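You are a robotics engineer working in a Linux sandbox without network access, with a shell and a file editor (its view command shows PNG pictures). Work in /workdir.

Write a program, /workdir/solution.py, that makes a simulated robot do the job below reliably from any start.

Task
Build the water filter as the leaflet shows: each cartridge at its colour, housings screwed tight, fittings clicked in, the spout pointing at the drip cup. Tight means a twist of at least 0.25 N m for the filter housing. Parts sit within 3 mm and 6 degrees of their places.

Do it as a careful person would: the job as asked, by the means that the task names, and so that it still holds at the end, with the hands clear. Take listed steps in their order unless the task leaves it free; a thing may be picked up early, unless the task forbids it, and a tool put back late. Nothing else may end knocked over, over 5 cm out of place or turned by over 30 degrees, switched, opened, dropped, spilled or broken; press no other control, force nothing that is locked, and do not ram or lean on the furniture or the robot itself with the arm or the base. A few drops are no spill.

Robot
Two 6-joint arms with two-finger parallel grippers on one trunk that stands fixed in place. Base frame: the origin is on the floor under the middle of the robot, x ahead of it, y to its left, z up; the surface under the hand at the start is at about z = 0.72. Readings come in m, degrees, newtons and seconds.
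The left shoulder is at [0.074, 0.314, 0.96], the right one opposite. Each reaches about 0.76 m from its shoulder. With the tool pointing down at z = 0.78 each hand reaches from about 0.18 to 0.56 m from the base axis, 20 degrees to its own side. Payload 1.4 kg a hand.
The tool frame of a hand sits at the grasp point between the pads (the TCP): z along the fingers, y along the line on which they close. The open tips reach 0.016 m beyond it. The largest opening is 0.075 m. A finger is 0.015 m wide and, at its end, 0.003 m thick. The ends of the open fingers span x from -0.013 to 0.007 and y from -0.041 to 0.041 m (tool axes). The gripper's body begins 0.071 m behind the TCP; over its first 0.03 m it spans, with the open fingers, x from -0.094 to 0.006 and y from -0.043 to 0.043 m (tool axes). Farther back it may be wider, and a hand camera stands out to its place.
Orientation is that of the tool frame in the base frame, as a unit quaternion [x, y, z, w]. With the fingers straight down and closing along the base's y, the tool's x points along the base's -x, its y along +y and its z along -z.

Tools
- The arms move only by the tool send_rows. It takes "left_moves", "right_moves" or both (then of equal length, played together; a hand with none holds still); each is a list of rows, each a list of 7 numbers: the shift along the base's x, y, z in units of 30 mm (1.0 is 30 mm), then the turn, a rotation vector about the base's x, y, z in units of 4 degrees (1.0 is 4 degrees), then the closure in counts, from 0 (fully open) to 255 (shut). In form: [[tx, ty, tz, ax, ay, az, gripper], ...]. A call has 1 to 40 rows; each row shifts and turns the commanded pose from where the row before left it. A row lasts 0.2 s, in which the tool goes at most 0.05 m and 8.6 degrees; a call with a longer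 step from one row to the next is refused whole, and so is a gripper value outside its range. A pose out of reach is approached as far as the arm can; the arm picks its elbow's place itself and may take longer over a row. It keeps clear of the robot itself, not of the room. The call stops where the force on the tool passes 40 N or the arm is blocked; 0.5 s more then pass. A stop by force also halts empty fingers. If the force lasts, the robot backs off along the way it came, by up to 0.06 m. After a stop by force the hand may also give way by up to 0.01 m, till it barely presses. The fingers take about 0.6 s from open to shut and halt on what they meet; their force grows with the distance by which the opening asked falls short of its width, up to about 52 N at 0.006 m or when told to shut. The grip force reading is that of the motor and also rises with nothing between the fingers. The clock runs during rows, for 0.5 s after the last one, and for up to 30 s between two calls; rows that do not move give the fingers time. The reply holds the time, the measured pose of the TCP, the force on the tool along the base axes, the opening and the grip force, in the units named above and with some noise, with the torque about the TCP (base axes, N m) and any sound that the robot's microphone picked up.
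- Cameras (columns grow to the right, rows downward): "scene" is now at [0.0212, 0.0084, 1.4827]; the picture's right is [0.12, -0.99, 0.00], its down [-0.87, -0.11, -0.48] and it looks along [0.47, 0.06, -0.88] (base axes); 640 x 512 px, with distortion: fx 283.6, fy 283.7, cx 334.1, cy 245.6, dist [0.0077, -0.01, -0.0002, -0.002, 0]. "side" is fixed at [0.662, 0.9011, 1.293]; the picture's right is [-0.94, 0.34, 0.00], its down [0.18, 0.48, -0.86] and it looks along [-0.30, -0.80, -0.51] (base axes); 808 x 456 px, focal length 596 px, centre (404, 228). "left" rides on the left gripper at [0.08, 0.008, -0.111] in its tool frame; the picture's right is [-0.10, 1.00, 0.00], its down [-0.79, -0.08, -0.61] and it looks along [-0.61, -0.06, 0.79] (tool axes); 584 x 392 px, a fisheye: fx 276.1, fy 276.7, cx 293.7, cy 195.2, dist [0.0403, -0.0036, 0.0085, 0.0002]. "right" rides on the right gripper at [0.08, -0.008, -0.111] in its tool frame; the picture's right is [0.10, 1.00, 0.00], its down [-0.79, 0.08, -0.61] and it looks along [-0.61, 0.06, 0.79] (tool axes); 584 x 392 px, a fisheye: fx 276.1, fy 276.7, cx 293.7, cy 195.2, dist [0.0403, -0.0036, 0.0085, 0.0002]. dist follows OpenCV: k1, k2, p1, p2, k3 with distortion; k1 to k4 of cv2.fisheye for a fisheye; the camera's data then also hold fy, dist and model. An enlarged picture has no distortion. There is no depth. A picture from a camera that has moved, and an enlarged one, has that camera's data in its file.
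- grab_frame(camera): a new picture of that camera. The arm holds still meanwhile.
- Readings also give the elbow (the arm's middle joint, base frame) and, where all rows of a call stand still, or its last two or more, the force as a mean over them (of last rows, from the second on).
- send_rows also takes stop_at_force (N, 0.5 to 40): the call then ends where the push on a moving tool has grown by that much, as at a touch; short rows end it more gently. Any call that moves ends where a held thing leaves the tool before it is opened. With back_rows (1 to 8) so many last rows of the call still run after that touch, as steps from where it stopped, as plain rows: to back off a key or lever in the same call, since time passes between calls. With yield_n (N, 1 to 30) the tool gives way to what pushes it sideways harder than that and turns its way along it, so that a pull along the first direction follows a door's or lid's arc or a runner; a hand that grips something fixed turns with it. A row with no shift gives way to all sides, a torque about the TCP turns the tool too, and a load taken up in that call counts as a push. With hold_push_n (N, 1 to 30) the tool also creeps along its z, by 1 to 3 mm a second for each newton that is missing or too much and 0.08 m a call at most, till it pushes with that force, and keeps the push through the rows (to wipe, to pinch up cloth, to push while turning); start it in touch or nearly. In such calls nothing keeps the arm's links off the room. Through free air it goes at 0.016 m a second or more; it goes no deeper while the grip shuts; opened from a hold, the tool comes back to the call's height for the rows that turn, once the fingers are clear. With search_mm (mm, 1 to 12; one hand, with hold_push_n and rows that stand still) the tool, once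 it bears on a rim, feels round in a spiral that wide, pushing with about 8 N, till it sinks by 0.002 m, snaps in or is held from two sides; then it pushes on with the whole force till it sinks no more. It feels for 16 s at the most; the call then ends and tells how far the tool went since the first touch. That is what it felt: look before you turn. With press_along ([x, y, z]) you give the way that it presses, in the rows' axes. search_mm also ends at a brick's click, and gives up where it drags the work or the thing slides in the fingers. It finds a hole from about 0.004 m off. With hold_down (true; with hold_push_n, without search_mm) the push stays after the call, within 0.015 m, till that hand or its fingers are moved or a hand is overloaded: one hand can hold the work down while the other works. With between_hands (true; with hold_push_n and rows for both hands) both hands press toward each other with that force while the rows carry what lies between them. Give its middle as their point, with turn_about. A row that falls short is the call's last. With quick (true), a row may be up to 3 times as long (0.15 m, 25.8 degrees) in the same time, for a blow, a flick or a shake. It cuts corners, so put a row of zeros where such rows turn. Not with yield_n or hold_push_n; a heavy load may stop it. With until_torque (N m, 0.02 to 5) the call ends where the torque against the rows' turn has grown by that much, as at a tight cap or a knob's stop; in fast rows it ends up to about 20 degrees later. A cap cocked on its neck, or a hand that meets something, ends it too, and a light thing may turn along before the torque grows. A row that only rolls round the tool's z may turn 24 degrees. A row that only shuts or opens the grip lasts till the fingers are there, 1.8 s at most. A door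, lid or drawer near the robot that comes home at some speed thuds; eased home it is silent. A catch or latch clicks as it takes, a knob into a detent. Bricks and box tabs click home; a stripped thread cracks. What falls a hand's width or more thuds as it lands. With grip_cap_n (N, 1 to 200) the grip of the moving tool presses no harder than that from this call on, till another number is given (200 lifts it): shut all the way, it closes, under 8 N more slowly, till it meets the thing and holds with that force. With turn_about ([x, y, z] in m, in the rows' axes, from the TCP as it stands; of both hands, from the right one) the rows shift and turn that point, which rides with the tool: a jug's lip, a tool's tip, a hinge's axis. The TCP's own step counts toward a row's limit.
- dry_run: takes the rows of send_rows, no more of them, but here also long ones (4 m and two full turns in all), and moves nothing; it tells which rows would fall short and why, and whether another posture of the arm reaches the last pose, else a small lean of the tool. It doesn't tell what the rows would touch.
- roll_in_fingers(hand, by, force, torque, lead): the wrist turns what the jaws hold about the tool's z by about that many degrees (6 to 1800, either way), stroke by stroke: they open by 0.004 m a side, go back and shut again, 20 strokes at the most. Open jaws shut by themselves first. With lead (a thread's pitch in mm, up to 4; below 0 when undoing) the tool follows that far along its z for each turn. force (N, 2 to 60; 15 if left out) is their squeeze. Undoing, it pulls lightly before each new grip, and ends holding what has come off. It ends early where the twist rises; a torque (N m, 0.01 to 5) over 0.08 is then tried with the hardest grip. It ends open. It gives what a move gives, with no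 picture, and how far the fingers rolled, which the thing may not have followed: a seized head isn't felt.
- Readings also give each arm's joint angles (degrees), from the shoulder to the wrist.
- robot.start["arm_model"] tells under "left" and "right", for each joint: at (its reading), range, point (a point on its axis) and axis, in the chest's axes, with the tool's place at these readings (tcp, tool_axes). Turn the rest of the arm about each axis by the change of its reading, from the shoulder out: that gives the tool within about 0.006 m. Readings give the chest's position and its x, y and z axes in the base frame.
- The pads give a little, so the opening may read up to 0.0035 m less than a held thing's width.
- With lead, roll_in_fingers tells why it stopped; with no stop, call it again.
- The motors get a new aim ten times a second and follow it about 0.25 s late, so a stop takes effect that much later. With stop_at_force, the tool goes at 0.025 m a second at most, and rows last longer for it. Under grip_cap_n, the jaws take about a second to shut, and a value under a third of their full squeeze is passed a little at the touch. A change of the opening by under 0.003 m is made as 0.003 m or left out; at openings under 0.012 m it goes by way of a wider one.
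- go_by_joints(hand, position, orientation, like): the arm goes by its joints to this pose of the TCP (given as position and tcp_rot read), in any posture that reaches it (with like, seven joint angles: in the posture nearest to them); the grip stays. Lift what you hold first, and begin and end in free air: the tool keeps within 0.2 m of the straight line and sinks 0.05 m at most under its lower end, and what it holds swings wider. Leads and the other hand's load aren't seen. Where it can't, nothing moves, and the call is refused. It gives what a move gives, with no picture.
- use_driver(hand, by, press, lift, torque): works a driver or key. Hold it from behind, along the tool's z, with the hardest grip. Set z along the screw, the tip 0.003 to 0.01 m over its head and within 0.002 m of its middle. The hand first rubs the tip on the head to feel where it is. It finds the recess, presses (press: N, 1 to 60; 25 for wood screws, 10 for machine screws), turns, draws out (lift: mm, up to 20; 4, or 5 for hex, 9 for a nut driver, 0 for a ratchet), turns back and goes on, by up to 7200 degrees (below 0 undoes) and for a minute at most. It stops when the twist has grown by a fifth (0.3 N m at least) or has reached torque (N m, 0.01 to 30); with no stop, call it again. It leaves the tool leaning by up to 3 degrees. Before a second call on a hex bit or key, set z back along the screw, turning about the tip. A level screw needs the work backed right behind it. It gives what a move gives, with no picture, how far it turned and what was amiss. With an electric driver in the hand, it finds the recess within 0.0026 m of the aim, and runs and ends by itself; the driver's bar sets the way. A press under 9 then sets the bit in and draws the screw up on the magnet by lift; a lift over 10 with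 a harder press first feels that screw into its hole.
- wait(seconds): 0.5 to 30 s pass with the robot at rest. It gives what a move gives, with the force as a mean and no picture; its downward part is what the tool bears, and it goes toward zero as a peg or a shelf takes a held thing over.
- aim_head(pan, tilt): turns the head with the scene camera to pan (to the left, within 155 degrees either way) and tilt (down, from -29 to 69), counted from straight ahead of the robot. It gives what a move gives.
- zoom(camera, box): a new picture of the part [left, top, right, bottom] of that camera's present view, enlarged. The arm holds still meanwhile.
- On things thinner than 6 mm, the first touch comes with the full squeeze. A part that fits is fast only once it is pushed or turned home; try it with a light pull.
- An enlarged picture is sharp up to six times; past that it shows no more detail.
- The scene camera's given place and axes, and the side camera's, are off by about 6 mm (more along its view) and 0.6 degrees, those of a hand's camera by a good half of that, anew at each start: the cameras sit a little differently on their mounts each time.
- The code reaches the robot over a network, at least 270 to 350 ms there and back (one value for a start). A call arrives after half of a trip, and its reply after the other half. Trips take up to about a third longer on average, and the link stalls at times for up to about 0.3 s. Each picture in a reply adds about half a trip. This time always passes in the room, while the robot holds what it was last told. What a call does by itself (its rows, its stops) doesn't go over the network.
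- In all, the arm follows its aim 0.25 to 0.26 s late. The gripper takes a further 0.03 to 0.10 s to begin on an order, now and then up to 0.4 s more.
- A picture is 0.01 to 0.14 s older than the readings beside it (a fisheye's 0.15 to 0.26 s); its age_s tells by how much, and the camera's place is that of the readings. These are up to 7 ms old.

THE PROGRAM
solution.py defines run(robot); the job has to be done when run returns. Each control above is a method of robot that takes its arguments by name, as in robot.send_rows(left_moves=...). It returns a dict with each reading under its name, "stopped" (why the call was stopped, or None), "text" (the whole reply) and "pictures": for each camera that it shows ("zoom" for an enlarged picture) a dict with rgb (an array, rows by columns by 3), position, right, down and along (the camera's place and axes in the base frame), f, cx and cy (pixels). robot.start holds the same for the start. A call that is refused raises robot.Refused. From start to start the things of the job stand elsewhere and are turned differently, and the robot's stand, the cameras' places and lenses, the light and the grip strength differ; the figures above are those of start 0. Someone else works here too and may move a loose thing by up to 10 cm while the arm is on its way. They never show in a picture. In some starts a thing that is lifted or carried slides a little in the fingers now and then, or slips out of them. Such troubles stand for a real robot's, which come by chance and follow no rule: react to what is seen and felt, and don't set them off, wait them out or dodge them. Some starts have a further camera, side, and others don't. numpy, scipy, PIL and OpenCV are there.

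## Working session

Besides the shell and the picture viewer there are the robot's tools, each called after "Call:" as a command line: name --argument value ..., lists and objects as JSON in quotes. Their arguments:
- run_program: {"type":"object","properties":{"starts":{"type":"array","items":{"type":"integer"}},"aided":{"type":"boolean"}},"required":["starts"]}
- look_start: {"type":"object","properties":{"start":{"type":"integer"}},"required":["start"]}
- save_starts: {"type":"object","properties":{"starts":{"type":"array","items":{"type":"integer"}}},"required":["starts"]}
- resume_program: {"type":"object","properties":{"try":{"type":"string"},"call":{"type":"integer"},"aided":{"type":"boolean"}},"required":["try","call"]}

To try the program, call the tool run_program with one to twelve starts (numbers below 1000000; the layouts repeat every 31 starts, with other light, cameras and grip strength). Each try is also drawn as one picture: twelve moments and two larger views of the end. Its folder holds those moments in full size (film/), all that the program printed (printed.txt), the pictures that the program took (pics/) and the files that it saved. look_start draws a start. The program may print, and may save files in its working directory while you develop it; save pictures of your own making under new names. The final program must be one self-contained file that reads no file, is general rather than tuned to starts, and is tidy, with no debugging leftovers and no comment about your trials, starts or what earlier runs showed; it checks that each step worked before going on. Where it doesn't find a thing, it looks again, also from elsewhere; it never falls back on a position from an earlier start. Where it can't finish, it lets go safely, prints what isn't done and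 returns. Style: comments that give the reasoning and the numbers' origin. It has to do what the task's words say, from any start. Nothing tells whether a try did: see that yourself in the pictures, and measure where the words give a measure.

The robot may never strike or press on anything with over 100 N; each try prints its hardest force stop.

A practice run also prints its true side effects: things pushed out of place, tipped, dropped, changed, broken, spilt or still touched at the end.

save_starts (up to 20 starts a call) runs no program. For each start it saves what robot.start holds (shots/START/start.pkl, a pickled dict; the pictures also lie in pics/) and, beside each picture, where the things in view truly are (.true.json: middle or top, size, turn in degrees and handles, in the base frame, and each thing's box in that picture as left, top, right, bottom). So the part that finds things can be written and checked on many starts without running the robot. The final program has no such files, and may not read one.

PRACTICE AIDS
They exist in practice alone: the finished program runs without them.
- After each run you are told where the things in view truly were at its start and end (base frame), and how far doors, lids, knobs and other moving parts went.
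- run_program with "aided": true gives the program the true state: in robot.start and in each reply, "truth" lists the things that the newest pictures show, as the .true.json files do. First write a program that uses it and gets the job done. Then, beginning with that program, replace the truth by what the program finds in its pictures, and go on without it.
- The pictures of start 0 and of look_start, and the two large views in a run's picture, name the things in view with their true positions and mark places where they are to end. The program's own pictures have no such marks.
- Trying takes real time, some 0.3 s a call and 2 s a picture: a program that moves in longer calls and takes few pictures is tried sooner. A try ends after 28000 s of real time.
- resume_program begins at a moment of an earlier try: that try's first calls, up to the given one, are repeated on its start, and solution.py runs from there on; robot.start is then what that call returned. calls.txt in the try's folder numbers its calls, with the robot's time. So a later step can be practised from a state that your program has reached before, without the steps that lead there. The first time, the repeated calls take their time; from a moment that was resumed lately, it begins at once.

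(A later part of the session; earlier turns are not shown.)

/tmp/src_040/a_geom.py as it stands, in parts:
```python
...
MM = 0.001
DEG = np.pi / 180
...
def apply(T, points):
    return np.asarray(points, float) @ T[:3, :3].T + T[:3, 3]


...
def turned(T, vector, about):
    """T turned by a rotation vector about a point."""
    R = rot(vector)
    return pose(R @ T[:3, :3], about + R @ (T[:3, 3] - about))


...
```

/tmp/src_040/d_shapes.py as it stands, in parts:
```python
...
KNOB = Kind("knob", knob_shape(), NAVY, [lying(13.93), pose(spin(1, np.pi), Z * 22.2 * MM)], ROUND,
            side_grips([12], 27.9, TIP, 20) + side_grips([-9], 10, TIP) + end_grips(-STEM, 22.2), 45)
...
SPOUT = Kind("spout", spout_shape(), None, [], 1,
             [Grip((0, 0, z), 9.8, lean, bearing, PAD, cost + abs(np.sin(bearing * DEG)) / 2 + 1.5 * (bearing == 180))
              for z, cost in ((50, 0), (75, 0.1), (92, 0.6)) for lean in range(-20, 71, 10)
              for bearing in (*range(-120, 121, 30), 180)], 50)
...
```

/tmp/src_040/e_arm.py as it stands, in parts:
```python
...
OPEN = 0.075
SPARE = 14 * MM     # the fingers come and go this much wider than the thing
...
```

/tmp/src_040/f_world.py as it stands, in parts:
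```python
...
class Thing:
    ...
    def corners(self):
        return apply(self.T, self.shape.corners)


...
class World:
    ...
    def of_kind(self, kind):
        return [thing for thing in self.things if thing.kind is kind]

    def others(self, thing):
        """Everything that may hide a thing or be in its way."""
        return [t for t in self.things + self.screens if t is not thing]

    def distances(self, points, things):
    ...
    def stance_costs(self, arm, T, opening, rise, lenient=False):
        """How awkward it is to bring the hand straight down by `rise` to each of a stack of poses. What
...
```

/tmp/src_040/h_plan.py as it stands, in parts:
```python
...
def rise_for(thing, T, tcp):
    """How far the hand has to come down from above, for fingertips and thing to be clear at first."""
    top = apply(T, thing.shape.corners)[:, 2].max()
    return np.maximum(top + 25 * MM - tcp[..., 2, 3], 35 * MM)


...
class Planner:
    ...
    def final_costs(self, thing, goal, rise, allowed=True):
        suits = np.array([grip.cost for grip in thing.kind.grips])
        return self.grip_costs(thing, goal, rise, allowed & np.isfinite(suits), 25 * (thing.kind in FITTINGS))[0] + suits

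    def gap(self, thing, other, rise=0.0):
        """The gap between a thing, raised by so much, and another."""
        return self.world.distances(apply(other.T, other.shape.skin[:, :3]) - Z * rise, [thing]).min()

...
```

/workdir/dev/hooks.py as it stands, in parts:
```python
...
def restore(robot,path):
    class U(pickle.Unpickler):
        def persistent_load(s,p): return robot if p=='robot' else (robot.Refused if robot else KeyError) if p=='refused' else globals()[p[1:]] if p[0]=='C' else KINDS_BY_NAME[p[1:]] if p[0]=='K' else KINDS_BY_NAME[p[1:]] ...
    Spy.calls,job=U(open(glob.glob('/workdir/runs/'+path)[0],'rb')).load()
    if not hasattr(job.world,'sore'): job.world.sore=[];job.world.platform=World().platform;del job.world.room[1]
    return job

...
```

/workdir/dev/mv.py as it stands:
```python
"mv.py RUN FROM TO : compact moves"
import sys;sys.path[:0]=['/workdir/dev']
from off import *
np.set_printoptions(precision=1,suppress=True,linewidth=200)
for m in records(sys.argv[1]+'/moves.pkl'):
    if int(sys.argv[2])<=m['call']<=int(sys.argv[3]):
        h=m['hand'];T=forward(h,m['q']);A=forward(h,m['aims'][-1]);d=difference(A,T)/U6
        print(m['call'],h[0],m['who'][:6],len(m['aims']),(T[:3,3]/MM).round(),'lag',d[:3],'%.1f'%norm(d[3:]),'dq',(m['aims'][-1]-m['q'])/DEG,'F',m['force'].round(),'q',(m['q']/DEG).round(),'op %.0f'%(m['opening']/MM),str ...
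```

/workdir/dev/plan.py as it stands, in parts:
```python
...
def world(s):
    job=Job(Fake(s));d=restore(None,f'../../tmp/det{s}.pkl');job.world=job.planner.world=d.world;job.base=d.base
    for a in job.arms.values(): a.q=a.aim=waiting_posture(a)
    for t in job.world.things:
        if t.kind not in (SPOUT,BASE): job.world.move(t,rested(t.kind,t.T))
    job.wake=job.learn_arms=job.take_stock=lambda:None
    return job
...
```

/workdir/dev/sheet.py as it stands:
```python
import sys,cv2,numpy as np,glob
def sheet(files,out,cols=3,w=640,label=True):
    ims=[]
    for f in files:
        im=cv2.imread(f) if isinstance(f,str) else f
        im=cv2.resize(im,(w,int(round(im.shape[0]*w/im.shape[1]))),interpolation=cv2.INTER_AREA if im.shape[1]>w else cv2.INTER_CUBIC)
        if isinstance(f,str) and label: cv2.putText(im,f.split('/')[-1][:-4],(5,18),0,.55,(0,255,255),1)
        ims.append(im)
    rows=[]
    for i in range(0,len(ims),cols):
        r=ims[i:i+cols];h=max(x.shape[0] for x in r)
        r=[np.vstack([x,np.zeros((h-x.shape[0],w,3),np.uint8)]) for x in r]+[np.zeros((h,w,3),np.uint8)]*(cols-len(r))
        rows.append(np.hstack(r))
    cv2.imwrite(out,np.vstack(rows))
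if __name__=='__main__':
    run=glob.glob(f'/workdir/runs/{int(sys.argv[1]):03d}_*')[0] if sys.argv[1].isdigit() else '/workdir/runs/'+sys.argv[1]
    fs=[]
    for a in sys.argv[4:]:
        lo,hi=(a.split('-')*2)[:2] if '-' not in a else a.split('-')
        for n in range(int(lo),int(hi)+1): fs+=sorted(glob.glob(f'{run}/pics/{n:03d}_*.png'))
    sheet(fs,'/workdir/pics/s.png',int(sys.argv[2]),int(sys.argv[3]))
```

```bash
cd /workdir; cat src/f_world.py
```

```text
from e_arm import *
from scipy.sparse.csgraph import dijkstra

# ----------------------------------------------------------------------------------------------
# What stands where, and ways for an arm that keep clear of it
# ----------------------------------------------------------------------------------------------
# The hand as balls (tool frame, mm): centre, radius, and the gap to other things at which it starts
# to feel cramped. Fingertips are placed by sight; the body's shape and place are known less well.
FINGER_BALLS = np.array([[x, y, z, r, margin] for z, xs, y, r, margin in (
    (14.5, (-5.5, 3.5), 1.5, 1.5, 2), (6, (-12, -4, 4), 2.2, 2.2, 2.5), (-6, (-22, -10, 3), 4, 4, 3),
    (-21, (-33, -16, 1), 7, 7, 4), (-38, (-48, -26, -4), 12, 12, 5), (-57, (-84, -58, -32, -6), 14, 14, 6))
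    for x in xs])
BODY_BALLS = np.array([[x, y, -72, 17, 7] for x in (-80, -45, -10) for y in (-31, 0, 31)]
                      + [[-44, 0, z, 31, 9] for z in (-105, -135, -165)]
                      + [[-84, 0, -97, 18, 9], [5, 0, -127, 15, 8], [38, 0, -127, 14, 8], [83, -9, -124, 24, 8],
                         [83, 9, -124, 24, 8]])
# Balls of 40 mm on the links: the joint that carries each, and its place from there. The last is the
# motor that stands out from the wrist.
LINK_BALLS = [(j, share * LINKS[j]) for j, shares in ((1, [0.6]), (2, [0, 0.25, 0.5, 0.75]), (3, [0, 0.6]))
              for share in shares] + [(3, LINKS[3] + Z * 0.066)]
RADII, MARGINS = np.r_[FINGER_BALLS, FINGER_BALLS, BODY_BALLS, [[0, 0, 0, 40, 12]] * len(LINK_BALLS)][:, 3:].T * MM
# Things that stand about loose are known from afar only, so the gripper's body keeps further off them.
BERTHS = MARGINS + np.repeat([0, 6 * MM, 0], [2 * len(FINGER_BALLS), len(BODY_BALLS), len(LINK_BALLS)])
FAR = 0.09      # gaps wider than this are all the same


def balls(arm, q, opening):
    """The tool's poses and the centres of the arm's balls for a stack of motor angles."""
    T, places, frames = chain(arm.hand, q + arm.usual_slack)
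    finger = FINGER_BALLS[:, :3] * MM + Y * np.broadcast_to(opening, len(q))[:, None, None] / 2
    body = np.broadcast_to(BODY_BALLS[:, :3] * MM, (len(q), len(BODY_BALLS), 3))
    hand = np.concatenate([finger, finger * [1, -1, 1], body], 1) @ T[:, :3, :3].transpose(0, 2, 1)
    links = np.stack([places[:, j] + frames[:, j] @ place for j, place in LINK_BALLS], 1)
    return arm.foot @ T, apply(arm.foot, np.concatenate([hand + T[:, None, :3, 3], links], 1))


def joint_room(q):
    """How far the joints are from the ends of their ranges; negative if out of reach."""
    return np.nan_to_num(np.minimum(q - LOW, HIGH - q), nan=-1.0).min(-1)


class Thing:
    def __init__(self, kind, T, holder=None):
        self.kind, self.shape, self.T = kind, kind.shape, T
        self.holder = holder    # the thing that it rides on
        self.lost = False       # whether it has to be looked for

    @property
    def loose(self):
        return self.holder.loose if self.holder else self.kind not in (BASE, OBSTACLE)

    @property
    def centre(self):
        return apply(self.T, self.shape.centre)

    @property
    def corners(self):
        return apply(self.T, self.shape.corners)


def obstacle(low, high, T=np.eye(4)):
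    """A plain box (m)."""
    shape = Shape()
    shape.box(np.divide(low, MM), np.divide(high, MM))
    thing = Thing(OBSTACLE, T)
    thing.shape = shape.close()
    return thing


def upward(T):
    """The way by which open fingers leave a thing: up, as far as the plane of their pads allows."""
    return unit(Z - T[..., :3, 1] * T[..., 2:3, 1])


class World:
    def __init__(self):
        self.things = []
        self.screens = []       # parts of the room that can hide things
        self.sore = []          # arms and their postures in which the present step has gone wrong
        self.platform = obstacle((-0.1, -0.45, 0.79), (0.167, 0.45, 0.847))     # the robot's own
        # The table. Until the rest of the room has been seen, the arms keep over the tallest thing of
        # the job and well away from where walls and leaflet may be.
        self.room = [obstacle((-1, -1, 0), (2, 2, TABLE)), obstacle((0.1, -1, 0), (2, 2, 0.875)),
                     obstacle((-1, -1, 0), (2, -0.42, 2)),
                     obstacle((0, -1, 0), (1, 2, 1), pose(spin(1, 25 * DEG), [0.52, 0, TABLE]))]
        # Each arm waits folded up on its own side while the other works.
        self.idle = {hand: obstacle((0, 0.31 * -s - 0.08, 1.0), (0.33, 0.31 * -s + 0.08, 1.4))
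                     for hand, s in SIDE.items()}

    def move(self, thing, T):
        """Gives a thing a new pose, along with what rides on it."""
        change = T @ inv(thing.T)
        for other in self.things:
            if other.holder is thing:
                other.T = change @ other.T
        thing.T = T

    def of_kind(self, kind):
        return [thing for thing in self.things if thing.kind is kind]

    def others(self, thing):
        """Everything that may hide a thing or be in its way."""
        return [t for t in self.things + self.screens if t is not thing]

    def distances(self, points, things):
        flat = points.reshape(-1, 3)
        nearest = np.full(len(flat), FAR)
        x, y, z = np.ascontiguousarray(flat.T)
        for thing in things:
            corners = thing.corners
            low, high = corners.min(0) - FAR, corners.max(0) + FAR
            near = np.flatnonzero((z < high[2]) & (x > low[0]) & (x < high[0]) & (y > low[1]) & (y < high[1]))
            if len(near):
                nearest[near] = np.minimum(nearest[near], thing.shape.distance(apply(inv(thing.T), flat[near])))
        return nearest.reshape(points.shape[:-1])

    def ease(self, arm, q, opening):
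        """Gaps round the arm and what it holds, in units of the gap that feels cramped: one row for
        each posture, one column for each ball."""
        T, centres = balls(arm, q, opening)
        things = self.others(arm.held) + self.room + [self.idle[arm.hand]]
        ease = np.min([(self.distances(centres, group) - RADII) / cramped for group, cramped in (
            ([t for t in things if t.loose], BERTHS), ([t for t in things if not t.loose], MARGINS),
            ([self.platform], 15 * MM))], 0)      # the robot itself refuses to come much nearer than that
        if arm.held is None:
            return ease
        skin = arm.held.shape.skin
        skin = apply(arm.in_hand, skin[::len(skin) // 60 + 1, :3])
        load = self.distances(skin @ T[:, :3, :3].transpose(0, 2, 1) + T[:, None, :3, 3], things + [self.platform])
        return np.hstack([ease, load / (7 * MM)])

    def stance_costs(self, arm, T, opening, rise, lenient=False):
        """How awkward it is to bring the hand straight down by `rise` to each of a stack of poses. What
        was planned with a margin is checked leniently later, when things are measured a little off."""
        opening, rise = np.broadcast_to(opening, len(T)), np.broadcast_to(rise, len(T))
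        q = np.stack([arm.joints_for(poses(T[:, :3, :3], T[:, :3, 3] + upward(T) * share * rise[:, None]))
                      for share in (0, 0.5, 1)])
        room = joint_room(q).min(0)
        tilt = np.abs(T[:, 2, 1])       # of the line on which the fingers close
        least_room, least_tip, least_body = (0.1 * DEG, -1.4, -0.1) if lenient else (2.5 * DEG, 0, 0.3)
        cost = np.where((room > least_room) & (tilt < 0.66), np.exp(-np.abs(room) / (7 * DEG)) + tilt ** 2, np.inf)
        for posture in (posture for other, posture in self.sore if other is arm):
            cost += np.nan_to_num(0.8 * np.exp(-(np.linalg.norm(q[1] - posture, axis=1) / (25 * DEG)) ** 2))
        tips = np.r_[MARGINS < 3.5 * MM]
        for level, closing, weight in ((q[0], 0, 1), (q[2], 0, 0.3), (q[1], 0, 0.3), (q[0], SPARE - 2 * MM, 0)):
            live = np.flatnonzero(np.isfinite(cost))
            if len(live):
                ease = self.ease(arm, level[live], opening[live] - closing)[:, :len(tips)]
                tip, body = ease[:, tips].min(1), ease[:, ~tips].min(1)
                fits = (tip > least_tip) & (body > least_body)
                cost[live[fits]] += weight * (np.exp(-tip[fits]) + 3 * np.exp(-body[fits]))
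                cost[live[~fits]] = np.inf
        return cost

    def route(self, arm, goal):
        """Joint angles that lead to the goal, one straight leg after another; None if none is found.

        The legs of a random road map are checked only when the shortest way wants them."""
        draw = np.random.default_rng(1)
        levers = np.array([0.45, 0.45, 0.4, 0.25, 0.2, 0.1])
        ends = np.array([arm.q, goal])
        tight = self.ease(arm, ends, arm.opening).min(1)

        def leg_cost(a, b):
            span = norm((nodes[a] - nodes[b]) * levers)
            along = np.linspace(0, 1, int(span / 0.012) + 3)
            ease = self.ease(arm, nodes[a] + along[:, None] * (nodes[b] - nodes[a]), arm.opening).min(1)
            # A moving arm strays from its path, so it needs wide gaps, save where it starts and ends.
            needed = np.full(len(along), 1.6)
            for end, way in ((a, along), (b, 1 - along)):
                if end < 2:
                    needed = np.minimum(needed, tight[end] - 0.3 + way * span / 0.03)
            return np.inf if np.any(ease < needed) else 0.1 + span * (1 + 20 * np.exp(-ease).mean())

        for count in (20, 60, 150):
            raised = [arm.joints_for(shifted(T, Z * up - back * unit((T[:3, 3] - waist(arm.hand)) * [1, 1, 0])))
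                      for T in map(arm.tcp_at, ends) for up in (0.04, 0.09, 0.15) for back in (0, 0.4 * up, up)]
            blend = ends[0] + draw.uniform(0, 1, (8 * count, 1)) * (ends[1] - ends[0])
            blend += draw.normal([0, -10, 0, 0, 0, 0], np.sqrt(count) * np.array([3, 4, 4, 4, 3, 3]), blend.shape) * DEG
            nodes = np.vstack([raised, blend])
            nodes = nodes[joint_room(nodes) > 2 * DEG]
            nodes = np.vstack([ends, nodes[self.ease(arm, nodes, arm.opening).min(1) > 2.2][:count + 18]])
            costs = 0.1 + 1.8 * np.linalg.norm((nodes[:, None] - nodes) * levers, axis=2)  # as in free air
            checked = np.zeros(costs.shape, bool)
            while True:
                usable = np.isfinite(costs) & (checked | (checked.sum() < 800))
                total, before = dijkstra(np.where(usable, costs, 0), indices=1, return_predecessors=True)
                if not np.isfinite(total[0]):
                    break
                path = [0]
                while path[-1] != 1:
                    path.append(before[path[-1]])
                fresh = [leg for leg in zip(path, path[1:]) if not checked[leg]]
                if not fresh:
                    return nodes[path[1:]]
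                for a, b in fresh:
                    checked[a, b] = checked[b, a] = True
                    costs[a, b] = costs[b, a] = leg_cost(a, b)
        return None
```

```bash
cd /workdir; cat > dev/x31.py <<'E'
import sys;sys.path[:0]=['/workdir/dev']
from off import *
np.set_printoptions(precision=3,suppress=True,linewidth=200)
for ck in ('040_start25/ck/0686.pkl','040_start48/ck/0779.pkl'):
    job=restore(None,ck)
    k=job.world.of_kind(KNOB)[0]
    print(ck,k.centre,k.T[:3,2],k.holder,k.lost)
    for t in job.world.others(k)+job.world.room:
        if t.shape is not None and hasattr(t.shape,'skin'):
            g=job.planner.gap(k,t)
            if g<0.08: print('  ',t.kind.name,'%.3f'%g,t.centre,t.T[:3,0])
E
python3 dev/x31.py; python3 - <<'E'
import cv2,numpy as np
ims=[cv2.imread('/workdir/runs/040_start%d/film/%s'%(s,sorted(__import__('os').listdir('/workdir/runs/040_start%d/film'%s))[-1])) for s in (25,48)]
print([i.shape for i in ims]);cv2.imwrite('/workdir/pics/s.png',np.hstack(ims))
E
```

```text
040_start25/ck/0686.pkl [ 0.397 -0.469  0.734] [-0.073  0.997  0.   ] None False
[(400, 640, 3), (400, 640, 3)]Traceback (most recent call last):
  File "/workdir/dev/x31.py", line 10, in <module>
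    g=job.planner.gap(k,t)
  File "solution.py", line 1626, in gap
    return self.world.distances(apply(other.T, other.shape.skin[:, :3]) - Z * rise, [thing]).min()
           ~~~~~~~~~~~~~~~~~~~~~~~~~~~~~~~~~~~~~~~~~~~~~~~~~~~~~~~~~~~~~~~~~~~~~~~~~~~~~~~~~~~~~^^
    return umr_minimum(a, axis, None, out, keepdims, initial, where)
ValueError: zero-size array to reduction operation minimum which has no identity
```

View /workdir/pics/s.png

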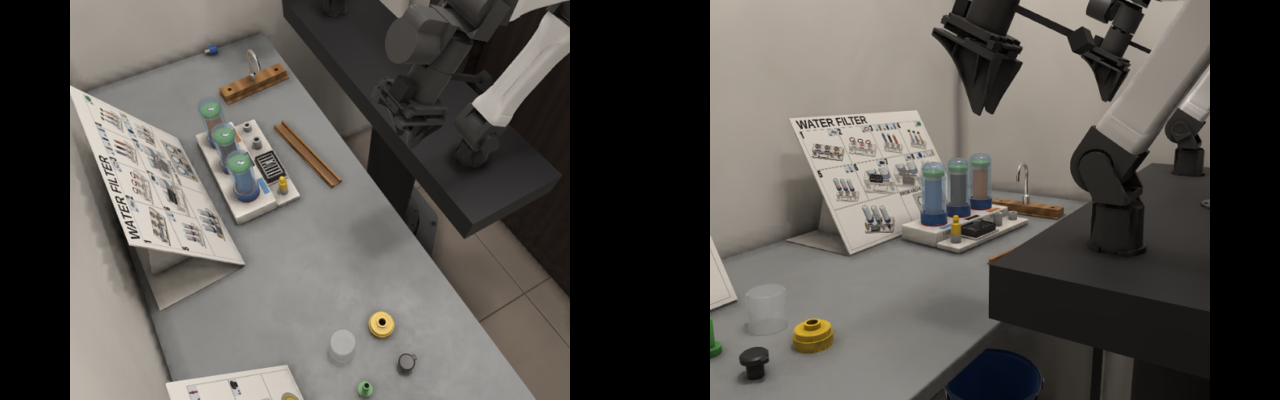

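```bash
cd /workdir; cat > dev/x31.py <<'E'
import sys;sys.path[:0]=['/workdir/dev']
from off import *
np.set_printoptions(precision=3,suppress=True,linewidth=200)
for ck in ('040_start25/ck/0686.pkl','040_start48/ck/0779.pkl'):
    job=restore(None,ck)
    k=job.world.of_kind(KNOB)[0]
    print(ck,k.centre,k.T[:3,2],k.holder,k.lost)
    pts=apply(k.T,k.shape.skin[:,:3])
    for t in job.world.others(k)+job.world.room+[job.world.platform]:
        g=job.world.distances(pts,[t]).min()
        if g<0.08: print('  ',t.kind.name,'%.3f'%g,t.corners.min(0),t.corners.max(0))
E
python3 dev/x31.py; cat src/j_survey.py; grep -E "found|knob" runs/040_start48/notes.txt | head -12 | cut -c1-170
```

```text
040_start25/ck/0686.pkl [ 0.397 -0.469  0.734] [-0.073  0.997  0.   ] None False
   obstacle 0.000 [-1. -1.  0.] [2.   2.   0.72]
   obstacle -0.009 [-1. -1.  0.] [ 2.    -0.478  2.   ]
040_start48/ck/0779.pkl [ 0.568 -0.252  0.734] [-0.244 -0.97   0.   ] None False
   base 0.044 [ 0.396 -0.194  0.719] [0.578 0.097 0.779]
   block 0.004 [ 0.349 -0.312  0.72 ] [ 0.551 -0.249  0.743]
   leaflet 0.045 [ 0.6   -0.201  0.692] [0.796 0.221 0.987]
   obstacle 0.000 [-1. -1.  0.] [2.   2.   0.72]
from i_hands import *

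# ----------------------------------------------------------------------------------------------
# Getting to know the arms and the table, and finding things again
# ----------------------------------------------------------------------------------------------
# Postures whose pictures together cover the table, for the left arm and mirrored for the right one:
# x, y, z of the TCP, lean and bearing.
SURVEY = ((0.34, 0.10, 1.0, 15, -20), (0.24, 0.10, 0.98, 0, -20), (0.24, 0.30, 0.98, -10, 0),
          (0.35, 0.31, 1.0, 3, 12), (0.43, 0.30, 1.0, 20, 0), (0.44, 0.20, 1.02, 32, 10))
# What the leaflet lists, and what that stands in; tall things first, since they hide the others.
STOCK = [(kind, 1) for kind in CARTRIDGES[::-1]] + [(HOUSING, 3), (BLOCK, 1), (RING, 3), (CUP, 1), (DISC, 3), (GRID, 1),
                                                    (KNOB, 1), (NIPPLE, 1)]


class Surveyor(Hands):
    def sweep(self, arm, postures=SURVEY, scatter=0.0):
        """Wide pictures from postures over the table."""
        s = SIDE[arm.hand]
        for posture in postures:
            x, y, z, lean, bearing = posture + scatter * self.draw.uniform(-1, 1, 5) * [0.05, 0.05, 0.01, 10, 25]
            q = arm.joints_for(pose(attitude(s * bearing * DEG, lean * DEG), [x, s * y, z]))
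            if joint_room(q) > 0 and self.world.ease(arm, q[None], arm.opening).min() > 2:
                self.go(arm, q, 0.25)
                for left, right in ((-1.15, 0.05), (-0.05, 1.15)):
                    yield self.shoot(arm, apply(arm.tcp @ arm.mount, [[left, -0.95, 1], [right, 0.25, 1]]))

    def survey(self, scatter=0.0):
        arms = sorted(self.arms.values(), key=lambda arm: arm is not self.active)
        return [view for arm in arms for view in self.sweep(arm, scatter=scatter)]

    def wake(self):
        """Raises both arms and finds where each camera sits on its hand."""
        for arm in self.arms.values():
            arm.agree()
            done(arm.follow([waiting_posture(arm)]))
        for arm in self.arms.values():
            for _ in range(3):
                if arm.find_fingers():
                    break
                self.look_from_elsewhere(np.array([0.35, 0.25 * SIDE[arm.hand], TABLE]), 0.1, 0.3, 0.4)

    def spot_base(self):
        """The base, by its blue label, as an arm that is not yet calibrated sees it."""
        for scatter in (0, 1, 1):
            for arm in self.arms.values():
                for q in self.viewpoints(arm, np.array([0.45, 0.02, TABLE]), 0.36, 0.46, 2 + scatter):
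                    self.go(arm, q, 0.25)
                    view = self.shoot(arm, disc_round(np.array([0.45, 0.02, TABLE]), 0.22))
                    for group in filter(None, guesses(view, BASE)):
                        found = best_of(view, BASE.shape, group, arm.doubt(group[0][:3, 3]))
                        note("spot", found, found.T)
                        if found.support > 0.7 and found.share > 0.6:
                            return arm, [(view.q, view.side, inv(view.T) @ found.T, found.cov)]
        raise Trouble("the base is not found")

    def sight_base(self, arm, base, sightings):
        """Looks at the base from the eight postures that tell most about the arm's errors (each time
        the one that adds most information). Returns where this arm takes the base to be."""
        middle = base[:3, 3] + Z * 0.03
        postures = list(self.viewpoints(arm, middle, 0.25, 0.45, 150))
        noise = np.repeat([0.6 * MM, 0.15 * DEG], 3)[:, None]
        gains = [J.T @ J for J in (arm.error_jacobian(q, 0, middle) / noise * ERROR_SIZE for q in postures)]
        known, chosen = np.eye(len(ERROR_SIZE)), []
        while len(sightings) < 8 and postures:
            while len(chosen) + len(sightings) < 8 and postures:
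                k = int(np.argmax([np.linalg.slogdet(known + gain)[1] for gain in gains]))
                known += gains.pop(k)
                chosen.append(postures.pop(k))
            while chosen:
                self.go(arm, chosen.pop(int(np.argmin([norm(q - arm.q) for q in chosen]))), 0.25)
                view = self.shoot(arm, apply(base, BASE.shape.corners * 1.2))
                found = self.locate(view, Thing(BASE, base), 2 * arm.doubt(base[:3, 3]))
                note("cal", found, base)
                if found.support > 0.6 and found.share > 0.4:
                    sightings.append((view.q, view.side, inv(view.T) @ found.T, found.cov))
                    base = calibrate(arm, sightings, base, True)
        return base

    def learn_arms(self):
        """Calibrates both arms on the base, which is taken to stand midway between their verdicts."""
        first, sightings = self.spot_base()
        seen = first.tcp @ first.mount @ sightings[0][2]
        base = calibrate(first, sightings, pose(spin(2, heading(seen[:3, 0])), [*seen[:2, 3], TABLE]) @ BASE.rests[0], True)
        records, verdicts = {arm: sightings if arm is first else [] for arm in self.arms.values()}, []
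        for arm in sorted(records, key=lambda arm: arm is not first):
            base = self.sight_base(arm, base, records[arm])
            verdicts.append(base)
        base = nudged(verdicts[0], difference(verdicts[1], verdicts[0]) / 2)
        for arm, sightings in records.items():
            calibrate(arm, sightings, base, False)
        note("base at", base[:3, 3] / MM, heading(base[:3, 0]) / DEG, difference(*verdicts) / MM)
        self.base = Thing(BASE, base)
        self.world.things.append(self.base)

    def find_furniture(self, views):
        """The table's corner gives the walls and the neighbouring work place, which is kept clear of."""
        world = self.world
        corners = [pose(None, [x, y, TABLE]) for x in np.arange(0.15, 0.24, 0.01) for y in np.arange(-0.58, -0.4, 0.01)]
        table = find_among(views, TABLE_TOP, world.things, corners, 0.05)
        if table is None:
            return False
        x, y, _ = table.T[:3, 3]
        boards = [pose(spin(2, turn * DEG), [x + dx, y + dy, TABLE]) @ LEAFLET.rests[0] for turn in (-5, -2, 1, 4)
                  for dx in np.arange(0.36, 0.425, 0.01) for dy in np.arange(0.45, 0.56, 0.015)]
        leaflet = find_among(views, LEAFLET, world.things, boards, 0.1)
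        if leaflet is None:
            return False
        world.screens = [leaflet, Thing(LEAFLET, pose(None, [x + 0.385, y + 1.155, TABLE]) @ LEAFLET.rests[0]),
                         obstacle((0.15, 0.945, 0), (0.32, 2, 0.05), table.T)]
        world.room[1:] = [obstacle((-1, -1, 0), (2, y, 2)), obstacle((x + 0.58, -1, 0), (2, 2, 2)),
                          obstacle((0.05, 1.1, 0), (0.4, 2, 0.2), table.T)]
        return True

    def find_spout(self, views, known):
        for block in self.world.of_kind(BLOCK):
            spout = find_among(views, SPOUT, known, spout_stands(block, 72))
            if spout:
                turn = heading((inv(block.T) @ spout.T)[:3, 0])
                return [Thing(SPOUT, block.T @ pose(spin(2, turn), Z * BLOCK_TOP * MM), block)]
        return []

    def take_stock(self):
        """Finds the furniture and all things, with more pictures from other places while any is missing."""
        world, views = self.world, []
        for scatter in (0, 1, 1):
            views += self.survey(scatter)
            for kind, count in STOCK:
                for _ in range(count):      # things that touch show as one patch, until one of them is known
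                    lacking = count - len(world.of_kind(kind))
                    if lacking:
                        known, levels = world.others(None), (RACK_TOP, 0) if kind is RING else (0,)
                        found = find(views, kind, known, lacking, levels)
                        world.things += found or (find(views, kind, known, lacking, (4, 12), True) if scatter else [])
            if not world.of_kind(SPOUT):
                world.things += self.find_spout(views, world.others(None))
            furnished = world.screens or self.find_furniture(views)
            missing = [kind.name for kind, count in STOCK + [(SPOUT, 1)] if len(world.of_kind(kind)) < count]
            if furnished and not missing:
                break
        else:
            raise Trouble("not found: " + ", ".join(missing or ["the table's corner and the leaflet"]))
        rack = find_among(views, RACK, world.others(None), [
            pose(R, [*ring.T[:2, 3], TABLE]) for ring in world.of_kind(RING) for R in spin(2, headings(RACK, np.eye(4)))])
        world.things += [rack] if rack else []

    def find_again(self, thing):
        """Looks round the place where a thing was last seen, and then over the whole table."""
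        views, spot = [], np.r_[thing.centre[:2], TABLE + 0.02]
        for stage in range(5):
            if stage < 3:
                views += [self.look_from_elsewhere(spot, 0.17)[1] for _ in range(2 - min(stage, 1))]
            else:
                views += self.survey(stage - 3)
            known = [t for t in self.world.others(thing) if t.holder is not thing and not t.lost]
            found = self.find_spout(views, known) if thing.kind is SPOUT else find(views, thing.kind, known)
            if not found and find_among(views, thing.kind, known, [thing.T]):   # it was only hidden
                found = [thing]
            if not found and thing.kind is not SPOUT:
                found = find(views, thing.kind, known, 1, (6, 20, 36, 50), True)
            if found:
                self.world.move(thing, min(found[0].T @ thing.kind.turns, key=lambda T: norm(difference(T, thing.T)[3:])))
                thing.holder, thing.lost = found[0].holder, False
                return
        raise Trouble("the %s is not found" % thing.kind.name)
#79 115s find knob 0.83 [ 0.57 -0.25  0.73] [-0.24 -0.97  0.03]
#79 115s find knob 0.34 [ 0.57 -0.25  0.73] [0.59 0.81 0.04]
#79 115s find knob 0.3 [ 0.57 -0.24  0.73] [-0.04 -0.11  0.99]
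#79 115s find knob 0.81 [ 0.57 -0.25  0.73] [-0.2  -0.98 -0.  ]
#79 115s find knob 0.65 [ 0.57 -0.26  0.73] [-0.04 -0.04  1.  ]
#79 115s find knob 0.83 [ 0.57 -0.25  0.73] [-0.22 -0.98  0.02]
#79 115s find knob 0.64 [ 0.57 -0.26  0.73] [-0.03 -0.04  1.  ]
#79 115s find knob 0.81 [ 0.57 -0.25  0.73] [-0.24 -0.97  0.03]
#79 115s find knob 0.49 [ 0.56 -0.25  0.73] [ 0.67 -0.74 -0.  ]
#79 115s find knob 0.65 [ 0.57 -0.26  0.73] [-0.04 -0.03  1.  ]
#779 1807s CHECKPOINT install knob 112 cpu 136
#779 1807s TROUBLE advance no grip serves for the knob
```

```bash
cd /workdir; cat > dev/x32.py <<'E'
import sys;sys.path[:0]=['/workdir/dev']
from off import *
np.set_printoptions(precision=2,suppress=True,linewidth=200)
for ck in ('040_start25/ck/0686.pkl','040_start48/ck/0779.pkl'):
  for nospout in (0,1):
    job=restore(None,ck);w=job.world;w.sore=[]
    k=w.of_kind(KNOB)[0];sp=w.of_kind(SPOUT)[0]
    if nospout:
        s=job.seats[-1];sp.T,sp.holder=s.place,job.base
        print('  seat grips with spout in',np.isfinite(job.planner.final_costs(k,[x for x in job.seats if x.kind is KNOB][0].release_place,44*MM)).sum())
    else: print(ck,'spout',sp.T[:3,3],sp.T[:3,0])
    arm=job.arms['right']
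    for skw in (0,-15,15,-30,30):
      out=[]
      for lenient in (False,True):
        T=turned(k.T,Z*skw*DEG,apply(k.T,Z*0.012))
        tcp=(T@KNOB.turns@np.array([g.T for g in KNOB.grips])[:,None]).reshape(-1,4,4)
        op=np.repeat([min(g.width+SPARE,OPEN) for g in KNOB.grips],36)
        c=w.stance_costs(arm,tcp,op,rise_for(k,k.T,tcp),lenient)
        i=np.argmin(c);out.append('n %d best %.1f g%d z%s'%(np.isfinite(c).sum(),c[i],i//36,tcp[i,:3,2]) if np.isfinite(c[i]) else '-')
      print('  nospout',nospout,'skew',skw,out)
E
python3 dev/x32.py
```

```text
040_start25/ck/0686.pkl spout [ 0.34 -0.27  0.74] [-0.08  1.   -0.  ]
  nospout 0 skew 0 ['-', 'n 3 best 3.7 g10 z[ 0.05 -0.64 -0.77]']
  nospout 0 skew -15 ['-', 'n 2 best 3.1 g11 z[ 0.03 -0.59 -0.81]']
  nospout 0 skew 15 ['-', '-']
  nospout 0 skew -30 ['-', 'n 3 best 2.8 g12 z[ 0.05 -0.58 -0.81]']
  nospout 0 skew 30 ['-', '-']
  seat grips with spout in 12
  nospout 1 skew 0 ['-', 'n 3 best 3.7 g10 z[ 0.05 -0.64 -0.77]']
  nospout 1 skew -15 ['-', 'n 2 best 3.1 g11 z[ 0.03 -0.59 -0.81]']
  nospout 1 skew 15 ['-', '-']
  nospout 1 skew -30 ['-', 'n 3 best 2.8 g12 z[ 0.05 -0.58 -0.81]']
  nospout 1 skew 30 ['-', '-']
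040_start48/ck/0779.pkl spout [ 0.45 -0.28  0.74] [-0.04  1.   -0.  ]
  nospout 0 skew 0 ['-', 'n 10 best 1.6 g21 z[ 0.09  0.33 -0.94]']
  nospout 0 skew -15 ['-', 'n 12 best 0.8 g3 z[ 0.17  0.3  -0.94]']
  nospout 0 skew 15 ['-', 'n 5 best 1.1 g21 z[-0.    0.34 -0.94]']
  nospout 0 skew -30 ['-', 'n 10 best 0.5 g3 z[ 0.12  0.36 -0.93]']
  nospout 0 skew 30 ['-', 'n 1 best 3.2 g21 z[ 0.07  0.37 -0.92]']
  seat grips with spout in 11
  nospout 1 skew 0 ['n 2 best 0.8 g37 z[ 0.34 -0.08 -0.94]', 'n 14 best 0.8 g37 z[ 0.34 -0.08 -0.94]']
  nospout 1 skew -15 ['-', 'n 13 best 0.8 g3 z[ 0.17  0.3  -0.94]']
  nospout 1 skew 15 ['-', 'n 9 best 0.4 g37 z[ 0.35  0.01 -0.94]']
  nospout 1 skew -30 ['-', 'n 11 best 0.4 g3 z[ 0.24  0.24 -0.94]']
  nospout 1 skew 30 ['-', 'n 5 best 0.5 g37 z[ 0.33  0.09 -0.94]']
```

```bash
cd /workdir; x(){ echo "== $1"; ./n 040_start$1 $2 $3 'CHECK|target|find' | cut -c1-110; }; x 22 124 131; x 22 183 190; x 24 150 156; x 39 101 108; x 39 197 204; x 48 157 164; x 25 126 135; x 48 189 195;x 48 254 260; x 24 110 118
```

```text
== 22
#126 loose 1.00 n 115 [0.3 -0.1 0.9 -0.1 0.3 0] 1.0 []
#127 land [-0.5 1.1 -1.7]
#128 down [0.2 -0.7 1.1]
#129 grip 0.0 0.6 [0.2 -1 1.9 0 0.2 0]
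#131 held 1.00 n 115 [1.5 -1.1 -40.6 -0.1 0.6 -0.1]
#131 TROUBLE advance it is not seen in the fingers
== 22
#184 loose 0.93 n 121 [-0.3 -0.5 0.5 -0.3 0.3 0] 1.0 []
#185 land [0.8 -1 -0.5]
#186 down [0.3 -1.4 0.8]
#187 down [0.1 -1.5 1.6]
#188 grip 0.4 0.0 [0.1 -1.2 1.6 0 0.1 -0.1]
#190 held 0.06 n 93 [-0.3 -2.2 2.9 0.9 0.4 0.1]
#190 TROUBLE advance it is not seen in the fingers
== 24
#151 loose 1.00 n 107 [-1.1 -0.3 0.7 0.2 0.4 0] 1.0 []
#152 land [1.4 0.1 -0.2]
#153 down [0.7 0.1 0.8]
#154 grip 0.0 0.2 [0.2 0.1 2.1 0 0.2 0]
#156 held 1.00 n 94 [2.5 -0.6 -39.6 -0.3 0.6 -0.1]
#156 TROUBLE advance it is not seen in the fingers
== 39
#103 loose 1.00 n 103 [-0.6 0.4 -0.2 0.1 0.4 0] 1.0 []
#104 land [-0.9 0.9 -1.4]
#105 down [-1.1 0.2 0.8]
#106 grip 0.0 0.1 [-0.7 -1.1 2.8 -0.2 0.4 -0.2]
#108 held 1.00 n 107 [2.5 -0.6 -40.8 0.1 0.3 -0.2]
#108 TROUBLE advance it is not seen in the fingers
== 39
#199 loose 0.97 n 177 [-1.9 -2.1 0.3 -0.2 0.1 0] 0.92 []
#200 land [-0.3 0.4 -2]
#201 down [-0.2 -0.5 -1.1]
#202 grip 36.2 23.0 [-0.1 -0.3 -0.5 0.1 0.1 -0.1]
#204 held 0.97 n 108 [3 -2.4 -23.6 0 -1.6 -0.1]
#204 TROUBLE advance it is not seen in the fingers
== 48
#159 loose 1.00 n 110 [-0.3 -1.1 0.9 0.1 0.4 0] 1.0 []
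#160 land [-0.3 0.8 -1.5]
#161 down [-1.3 0.2 0.5]
#162 grip 0.0 18.2 [-2.1 0 1.6 0 0.4 -0.1]
#164 held 0.99 n 91 [1.8 -0.5 -40.7 -0.4 0.7 -0.1]
#164 TROUBLE advance it is not seen in the fingers
== 25
#126 land [0.2 -1.4 -0.4]
#127 down [-1 0.1 0.1]
#128 grip 4.2 18.5 [-1 0 0.2 -0.1 0.1 0]
#130 held 0.99 n 90 [-1.8 -0.6 0.4 -0.4 -0.1 0.1]
#133 held 1.00 n 90 [0 0 0 0.1 -0.1 0]
#134 base 0.87 n 208 [-0.4 0.8 -1.2 -0.1 -0.2 0.1]
#135 land [-13.5 -8.1 -12.8]
#135 TROUBLE advance something is in the way
== 48
#191 loose 0.99 n 177 [-2.5 0.8 -0.4 0.5 0.1 0] 0.68 []
#192 land [-1.3 0.7 -0.9]
#193 down [-0.3 -1 -2.9]
#194 down [-0.9 -1.7 3.3]
#195 down [1.5 1.3 5.5]
#195 TROUBLE advance something is in the way
== 48
#256 loose 0.98 n 172 [-1.1 2 -0.1 0.4 -0.1 0] 0.68 []
#257 land [-0.2 1.1 2.1]
#258 down [0.2 -1 -2.2]
#259 down [0.6 0.2 -2.7]
#260 down [-1 -1.2 -4.7]
#260 TROUBLE advance something is in the way
== 24
#110 land [-0.9 1.4 -1]
#111 down [-0.7 0.2 0]
#112 grip 3.1 21.8 [-0.7 0.2 0.1 0 0.1 0]
#114 held 1.00 n 92 [0.6 0.1 0.6 -0.1 0.5 0]
#117 held 1.00 n 91 [-0.2 -0.3 -0.1 -0.2 0.2 0]
#118 base 0.73 n 79 [1.4 1 -0.5 0.1 -0.4 0.1]
#118 TROUBLE advance the pose is out of reach
```

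```bash
cd /workdir; python3 dev/mv.py 040_start25 131 136; python3 dev/mv.py 040_start48 192 196;python3 dev/mv.py 040_start48 257 261; python3 dev/mv.py 040_start24 115 118; ./n 040_start21 905 914 | cut -c1-100;python3 dev/mv.py 040_start21 911 914; ./n 040_start22 606 614 | cut -c1-100; python3 dev/mv.py 040_start22 610 614;./n 040_start47 668 674 | cut -c1-100; python3 dev/mv.py 040_start47 671 674; cat src/g_find.py | sed -n 60,183p | grep -v "^$" | head -130
```

```text
131 r follow 15 [467. -16. 857.] lag [ 0.6 -0.1 -3.8] 1.1 dq [-0.2  1.1 -1.1  0.8  0.4  0.5] F [-15.  -7.  -2.] q [ 31.  51. -32.  67.  -2.  97.] op 4 
132 r follow 2 [478.  -6. 817.] lag [ 3.5  4.9 -3.2] 0.8 dq [ 0.1  1.1 -1.2 -0.5  0.4  0.4] F [-5. -3. -0.] q [ 31.  58. -35.  64.  -2.  97.] op 4 
135 r shake 11 [469. -11. 793.] lag [13.5  8.2 14.7] 3.8 dq [ 0.   0.1 -3.9 -0.1 -0.  -0. ] F [-13.  -8.   0.] q [ 31.  73. -59.  83.  -1.  97.] op 4 
192 r shake 10 [457. 197. 853.] lag [ 2.  -0.9  3.3] 0.4 dq [-0.2 -0.3 -0.   0.   0.2 -0.1] F [ 5.  5. -1.] q [ 45.  58. -28.  11.  28. -19.] op 50 
193 r shake 20 [458. 197. 798.] lag [1.6 0.7 5.6] 0.8 dq [-0.1 -0.6  0.4 -0.5 -0.  -0. ] F [-4. -5.  1.] q [ 45.  63. -26.   4.  29. -20.] op 50 
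194 r shake 10 [457. 196. 804.] lag [ 2.1  1.5 -0.4] 0.1 dq [-0.   0.7 -1.5  0.9 -0.  -0.1] F [-3. -3.  0.] q [ 45.  62. -24.   2.  29. -20.] op 50 
195 r shake 10 [460. 199. 807.] lag [-0.2 -1.5 -2.8] 0.3 dq [-0.1  0.1  0.5 -0.4  0.3 -0.3] F [-1. -1. -0.] q [ 45.  63. -26.   3.  28. -19.] op 50 
196 r shake 16 [461. 199. 857.] lag [ 0.1 -1.5  3.6] 0.5 dq [-0.1 -0.9  1.1 -0.7  0.1 -0.1] F [ 5.  4. -0.] q [ 45.  58. -30.  12.  28. -19.] op 50 
257 r shake 11 [458. 200. 856.] lag [ 0.9 -0.8  0.1] 0.2 dq [-0.1 -0.1  0.2 -0.2  0.1 -0.2] F [ 1.  3. -0.] q [ 52.  51. -12. -10.  -1.   3.] op 50 
258 r shake 21 [458. 199. 798.] lag [0.5 0.9 3.6] 0.2 dq [ 0.  -0.3 -0.1  0.2 -0.   0.1] F [-2. -2.  1.] q [ 51.  58. -10. -18.  -1.   3.] op 50 
259 r shake 10 [458. 200. 798.] lag [ 0.2 -0.4  4. ] 0.4 dq [-0.1 -0.6  0.5 -0.2  0.1 -0. ] F [-0.  1. -1.] q [ 52.  58. -11. -17.  -1.   3.] op 50 
260 r shake 10 [456. 199. 796.] lag [1.8 1.  6. ] 0.5 dq [-0.1 -0.5 -0.2  0.2  0.1 -0. ] F [ 1.  1. -0.] q [ 52.  58. -10. -18.  -1.   3.] op 50 
261 r shake 19 [457. 195. 860.] lag [0.6 2.  4.4] 0.6 dq [ 0.1 -0.2 -0.3 -0.1 -0.1  0. ] F [ 2.  2. -1.] q [ 51.  50. -11.  -8.  -1.   3.] op 50 
115 l follow 23 [488.  25. 861.] lag [-1.3 -0.3 -3.8] 1.3 dq [-0.2  0.8 -0.5  0.6  0.3  0.5] F [-6.  7. -1.] q [-44.  57. -36.  68.  20.  90.] op 3 
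116 l follow 2 [500.  17. 822.] lag [ 3.9 -0.2 -4.5] 0.2 dq [ 0.2  1.3 -1.4 -0.   0.2  0.3] F [-8.  8.  0.] q [-44.  64. -41.  65.  20.  91.] op 3 
#909 loose 0.96 n 95 [-2.1 0.6 0.6 0.3 0 -0.1] 0.92 [0.5]
#910 land [-2.7 -0.9 -4.9]
#911 land [-2.3 -0.6 1.2]
#912 down [0.8 0.9 3.6]
#913 down [1.4 -1.1 2.6]
#914 down [4.2 0 8]
#914 TROUBLE advance something is in the way
911 r shake 10 [ 576. -245.  769.] lag [3.6 0.7 1.9] 0.3 dq [ 0.1  0.5 -1.5  0.6  0.1  0.1] F [14.  1. -0.] q [  1.  62. -30.  50.   1.  81.] op 42 
912 r shake 14 [ 584. -243.  747.] lag [ 1.4 -0.5 -0.9] 0.1 dq [-0.   0.4 -0.7  0.2 -0.1 -0.1] F [-13.   0.   1.] q [  1.  66. -32.  49.   1.  82.] op 42 
913 r shake 10 [ 584. -245.  746.] lag [0.8 1.5 0. ] 0.2 dq [ 0.2  0.  -0.  -0.2 -0.1  0.1] F [-0.  0.  0.] q [  1.  66. -33.  49.   2.  81.] op 42 
914 r shake 10 [ 587. -244.  751.] lag [-1.9  0.4 -5.2] 0.5 dq [ 0.   0.6  0.  -0.1 -0.  -0. ] F [-1. -0.  2.] q [  1.  65. -33.  49.   1.  82.] op 42 
#607 base 0.85 n 244 [0.9 0.4 1.3 -0.1 0 0.1]
#607 seated housing 1.0 153 [0.1 -0.6 1.2] [0.1 -0.1] 0.0
#607 CHECKPOINT install housing -88 cpu 117
#607 stops housing 96 4.84 30 97
#607 target False [0.3 0.2 0.8] 5 17
#607 PLAN housing 0.77 left 52 0
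#610 loose 0.63 n 191 [-1.4 0.3 1.7 0.1 0.4 0] 0.7 []
#611 land [0.3 0 0.2]
#612 down [0.8 0.1 3.7]
#613 down [-1.2 -0.1 -2.2]
#614 down [-3.4 -1.1 -2.8]
#614 TROUBLE advance something is in the way
611 l shake 10 [608. 310. 796.] lag [ 0.7 -0.5  2. ] 0.3 dq [-0.1  0.1 -0.7  0.5  0.2  0.1] F [-3. -0. -0.] q [  2.  63. -40.  46.  -4.   4.] op 68 
612 l shake 16 [609. 311. 766.] lag [ 0.1 -0.6 -1.7] 0.1 dq [-0.1  0.1  0.2 -0.3  0.  -0.1] F [-2. -1. -0.] q [  2.  66. -38.  42.  -4.   4.] op 68 
613 l shake 10 [607. 310. 760.] lag [ 2.1 -0.3  4.3] 0.4 dq [-0.  -0.1 -0.7  0.4 -0.1  0.1] F [-8.  0. -0.] q [  2.  66. -37.  41.  -4.   4.] op 68 
614 l shake 10 [605. 310. 759.] lag [4.3 0.6 4.8] 0.7 dq [ 0.1  0.  -1.   0.3 -0.1  0.1] F [ 3.  0. -0.] q [  2.  66. -37.  41.  -4.   4.] op 68 
#670 loose 0.84 n 99 [1 -0.1 0.4 0 0 -0.1] 1.0 [0.6]
#671 land [0.1 1.2 -1.8]
#672 down [-0.4 -1 2.2]
#673 down [2.9 0.3 5]
#674 down [1.2 0.2 5.5]
#674 TROUBLE advance something is in the way
671 r shake 11 [ 527. -353.  768.] lag [ 1.  -1.   3.6] 0.2 dq [-0.1 -0.2 -0.5  0.5  0.  -0.2] F [ 1.  1. -1.] q [ -3.  65. -37.  59. -10.   5.] op 24 
672 r shake 13 [ 526. -360.  747.] lag [1.5 0.9 0.1] 0.2 dq [ 0.1  0.3 -0.6  0.2  0.  -0.1] F [ 2.  0. -1.] q [ -4.  67. -35.  56. -10.   4.] op 24 
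673 r shake 10 [ 529. -358.  750.] lag [-1.7 -0.5 -2.8] 0.5 dq [-0.   0.5 -0.2  0.2 -0.2  0.1] F [0. 0. 0.] q [ -4.  66. -35.  56. -10.   4.] op 24 
674 r shake 10 [ 527. -358.  751.] lag [-0.  -0.4 -3.3] 0.4 dq [-0.   0.8 -0.8  0.4  0.  -0. ] F [-9.  1.  2.] q [ -4.  66. -35.  56. -10.   4.] op 24 
        return np.zeros(1)
    period = 2 * np.pi / (len(kind.turns) if upright else 1)
    reach = np.ptp(apply(rest, kind.shape.corners)[:, :2], axis=0).max() * 0.7
    return np.linspace(0, period, max(12, int(period * reach / 0.010)), endpoint=False)
def guesses(view, kind, known=(), levels=(0,)):
    """For each patch of a kind's colour and each of its rests, on the table or at some level (mm) above
    it, the poses that would explain the patch."""
    mask = (colour_map(view) >> kind.colour & 1).astype(np.uint8)
    for thing in known:
        points = apply(thing.T, thing.shape.skin[thing.shape.skin[:, 6] == kind.colour, :3])
        if len(points) and np.all((points - view.eye) @ view.T[:3, 2] > 0.03):
            hull = cv2.convexHull(view.project(points).astype(np.int32))
            cv2.polylines(cv2.fillConvexPoly(mask, hull, 0), [hull], True, 0, 5)
    mask = cv2.morphologyEx(cv2.morphologyEx(mask, cv2.MORPH_CLOSE, np.ones((5, 5))), cv2.MORPH_OPEN, np.ones((3, 3)))
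    skin = kind.shape.skin[kind.shape.skin[:, 6] == kind.colour]
    for contour in cv2.findContours(mask, cv2.RETR_EXTERNAL, cv2.CHAIN_APPROX_SIMPLE)[0]:
        patch = cv2.moments(cv2.convexHull(contour))
        if patch["m00"] < 100:
            continue
        centre = np.array([patch["m10"], patch["m01"]]) / patch["m00"]
        for rest in [standing(level) @ rest for level in levels for rest in kind.rests]:
            middle = apply(rest, skin[:, :3]).mean(0)
            place = view.at_height(centre, TABLE + middle[2])
            if not (0.12 < place[0] < 0.8 and -0.56 < place[1] < 0.62 and view.shows(place[None])[0]):
                continue
            group = []
            for R in spin(2, headings(kind, rest)):
                T = pose(R, place - R @ middle) @ rest
                area = cv2.contourArea(cv2.convexHull(view.project(apply(T, skin[:, :3])).astype(np.float32)))
                if 0.3 * area < patch["m00"] < 4 * area:
                    group.append(T)
            yield group
def rested(kind, T):
    """A pose set square on the table or the rack, unless it is too far from that to be a reading's error."""
    for rest in kind.rests:
        axis, centre = T[:3, 2], apply(T, kind.shape.centre)
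        square = unit(axis * [1, 1, 0]) * norm(rest[:2, 2]) + Z * rest[2, 2]
        if axis @ square > np.cos(6 * DEG):
            level = turned(T, swing(axis, square), centre)
            for height in TABLE + rest[2, 3] + np.array([0, RACK_TOP]) * MM:
                if abs(height - level[2, 3]) < 5.5 * MM:
                    return shifted(level, Z * (height - level[2, 3]))
    return T
def about_centre(shape, T, shift, turn):
    """Covariance of a pose whose shape may have shifted, and turned about its middle."""
    M = about(T[:3, 3], apply(T, shape.centre))
    return M @ spread(np.multiply(shift, MM), np.multiply(turn, DEG)) @ M.T
def confirm(views, shape, T, least=0.35, keep=0.6):
    """Fits a pose in every view that shows at least that share of it. Returns a score and the mean
    pose. Unknown things may stand in the way, so only the better views are kept."""
    cov, results = about_centre(shape, T, [3, 3, 1.5], [2, 2, 3]), []
    for view in views:
        found = refine(view, shape, T, T, cov)
        if found.share > least and found.count >= 15:
            results.append((found.support * colour_match(view, shape, found.T) ** 0.5, found))
    results = sorted(results, key=lambda result: -result[0])[:max(2, int(keep * len(results)))]
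    if not results:
        return 0.0, T
    weights = [score ** 4 * inv(found.cov + cov / 9) + 1e-6 * np.eye(6) for score, found in results]
    nudge = np.linalg.solve(sum(weights), sum(w @ difference(found.T, T) for w, (_, found) in zip(weights, results)))
    return np.mean([score for score, _ in results]) - 0.1 / len(results) ** 2, nudged(T, nudge)
def best_of(view, shape, group, doubt=0.0):
    """The best fit that starts from the likeliest poses of a group."""
    group = sorted(group, key=lambda T: -likeness([view], shape, T) - 0.5 * colour_match(view, shape, T))[:2]
    return max((fit(view, shape, T, about_centre(shape, T, [5, 5, 1], [1, 1, 8]) + doubt) for T in group),
               key=lambda found: found.support)
def cover(views, things):
    for view in views:
        view.covers = [(t.shape, t.T, 1.5 * MM) for t in things]
def find(views, kind, known, count=1, levels=(0,), tumbled=False):
    """Up to `count` things of a kind that the views show besides the known ones. A tumbled thing may
    lie on others at any slant."""
    cover(views, known)
    finds = []
    def taken(T, things):
        skin = kind.shape.skin
        points, patch = apply(T, skin[::3, :3]), skin[skin[:, 6] == kind.colour, :3].mean(0)
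        return any(norm(t.centre - apply(T, kind.shape.centre)) < 15 * MM
                   or t.kind is kind and norm(apply(t.T, patch) - apply(T, patch)) < 15 * MM
                   or np.mean(t.shape.distance(apply(inv(t.T), points)) < -3 * MM) > 0.15 for t in things)
    def better_than(least):
        things = []
        for score, thing in sorted(finds, key=lambda f: -f[0]):
            if score > least and not taken(thing.T, things):
                things.append(thing)
        return things[:count]
    for view in views:
        for group in filter(None, guesses(view, kind, known + better_than(SURE), levels)):
            sure = better_than(SURE)
            if len(sure) < count:
                found = best_of(view, kind.shape, group, about_centre(kind.shape, group[0], [4, 4, 7], 13) * tumbled)
                if found.support > 0.45 and not taken(found.T, known + sure):
                    score, T = max((confirm(views, kind.shape, T) for T in both_ways(kind, found.T)), key=lambda f: f[0])
                    finds.append((score, Thing(kind, rested(kind, T))))
                    note("find", kind.name, score, finds[-1][1].centre, T[:3, 2])
    return better_than(FOUND)
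def find_among(views, kind, known, group, least=0.35):
    """The thing near the one of some rough poses that suits all views best; None if none does."""
    cover(views, known)
    finds = []
    for T in sorted(group, key=lambda T: -likeness(views, kind.shape, T))[:8]:
        finds.append(confirm(views, kind.shape, confirm(views, kind.shape, T, least)[1], least, 1))
    score, T = max(finds, key=lambda f: f[0])
    note("among", kind.name, score, T[:3, 3], heading(T[:3, 0]) / DEG, [(round(float(s), 2), round(heading(T[:3, 0]) / DEG)) for s, T in finds])
    return Thing(kind, rested(kind, T)) if score > FOUND else None
```

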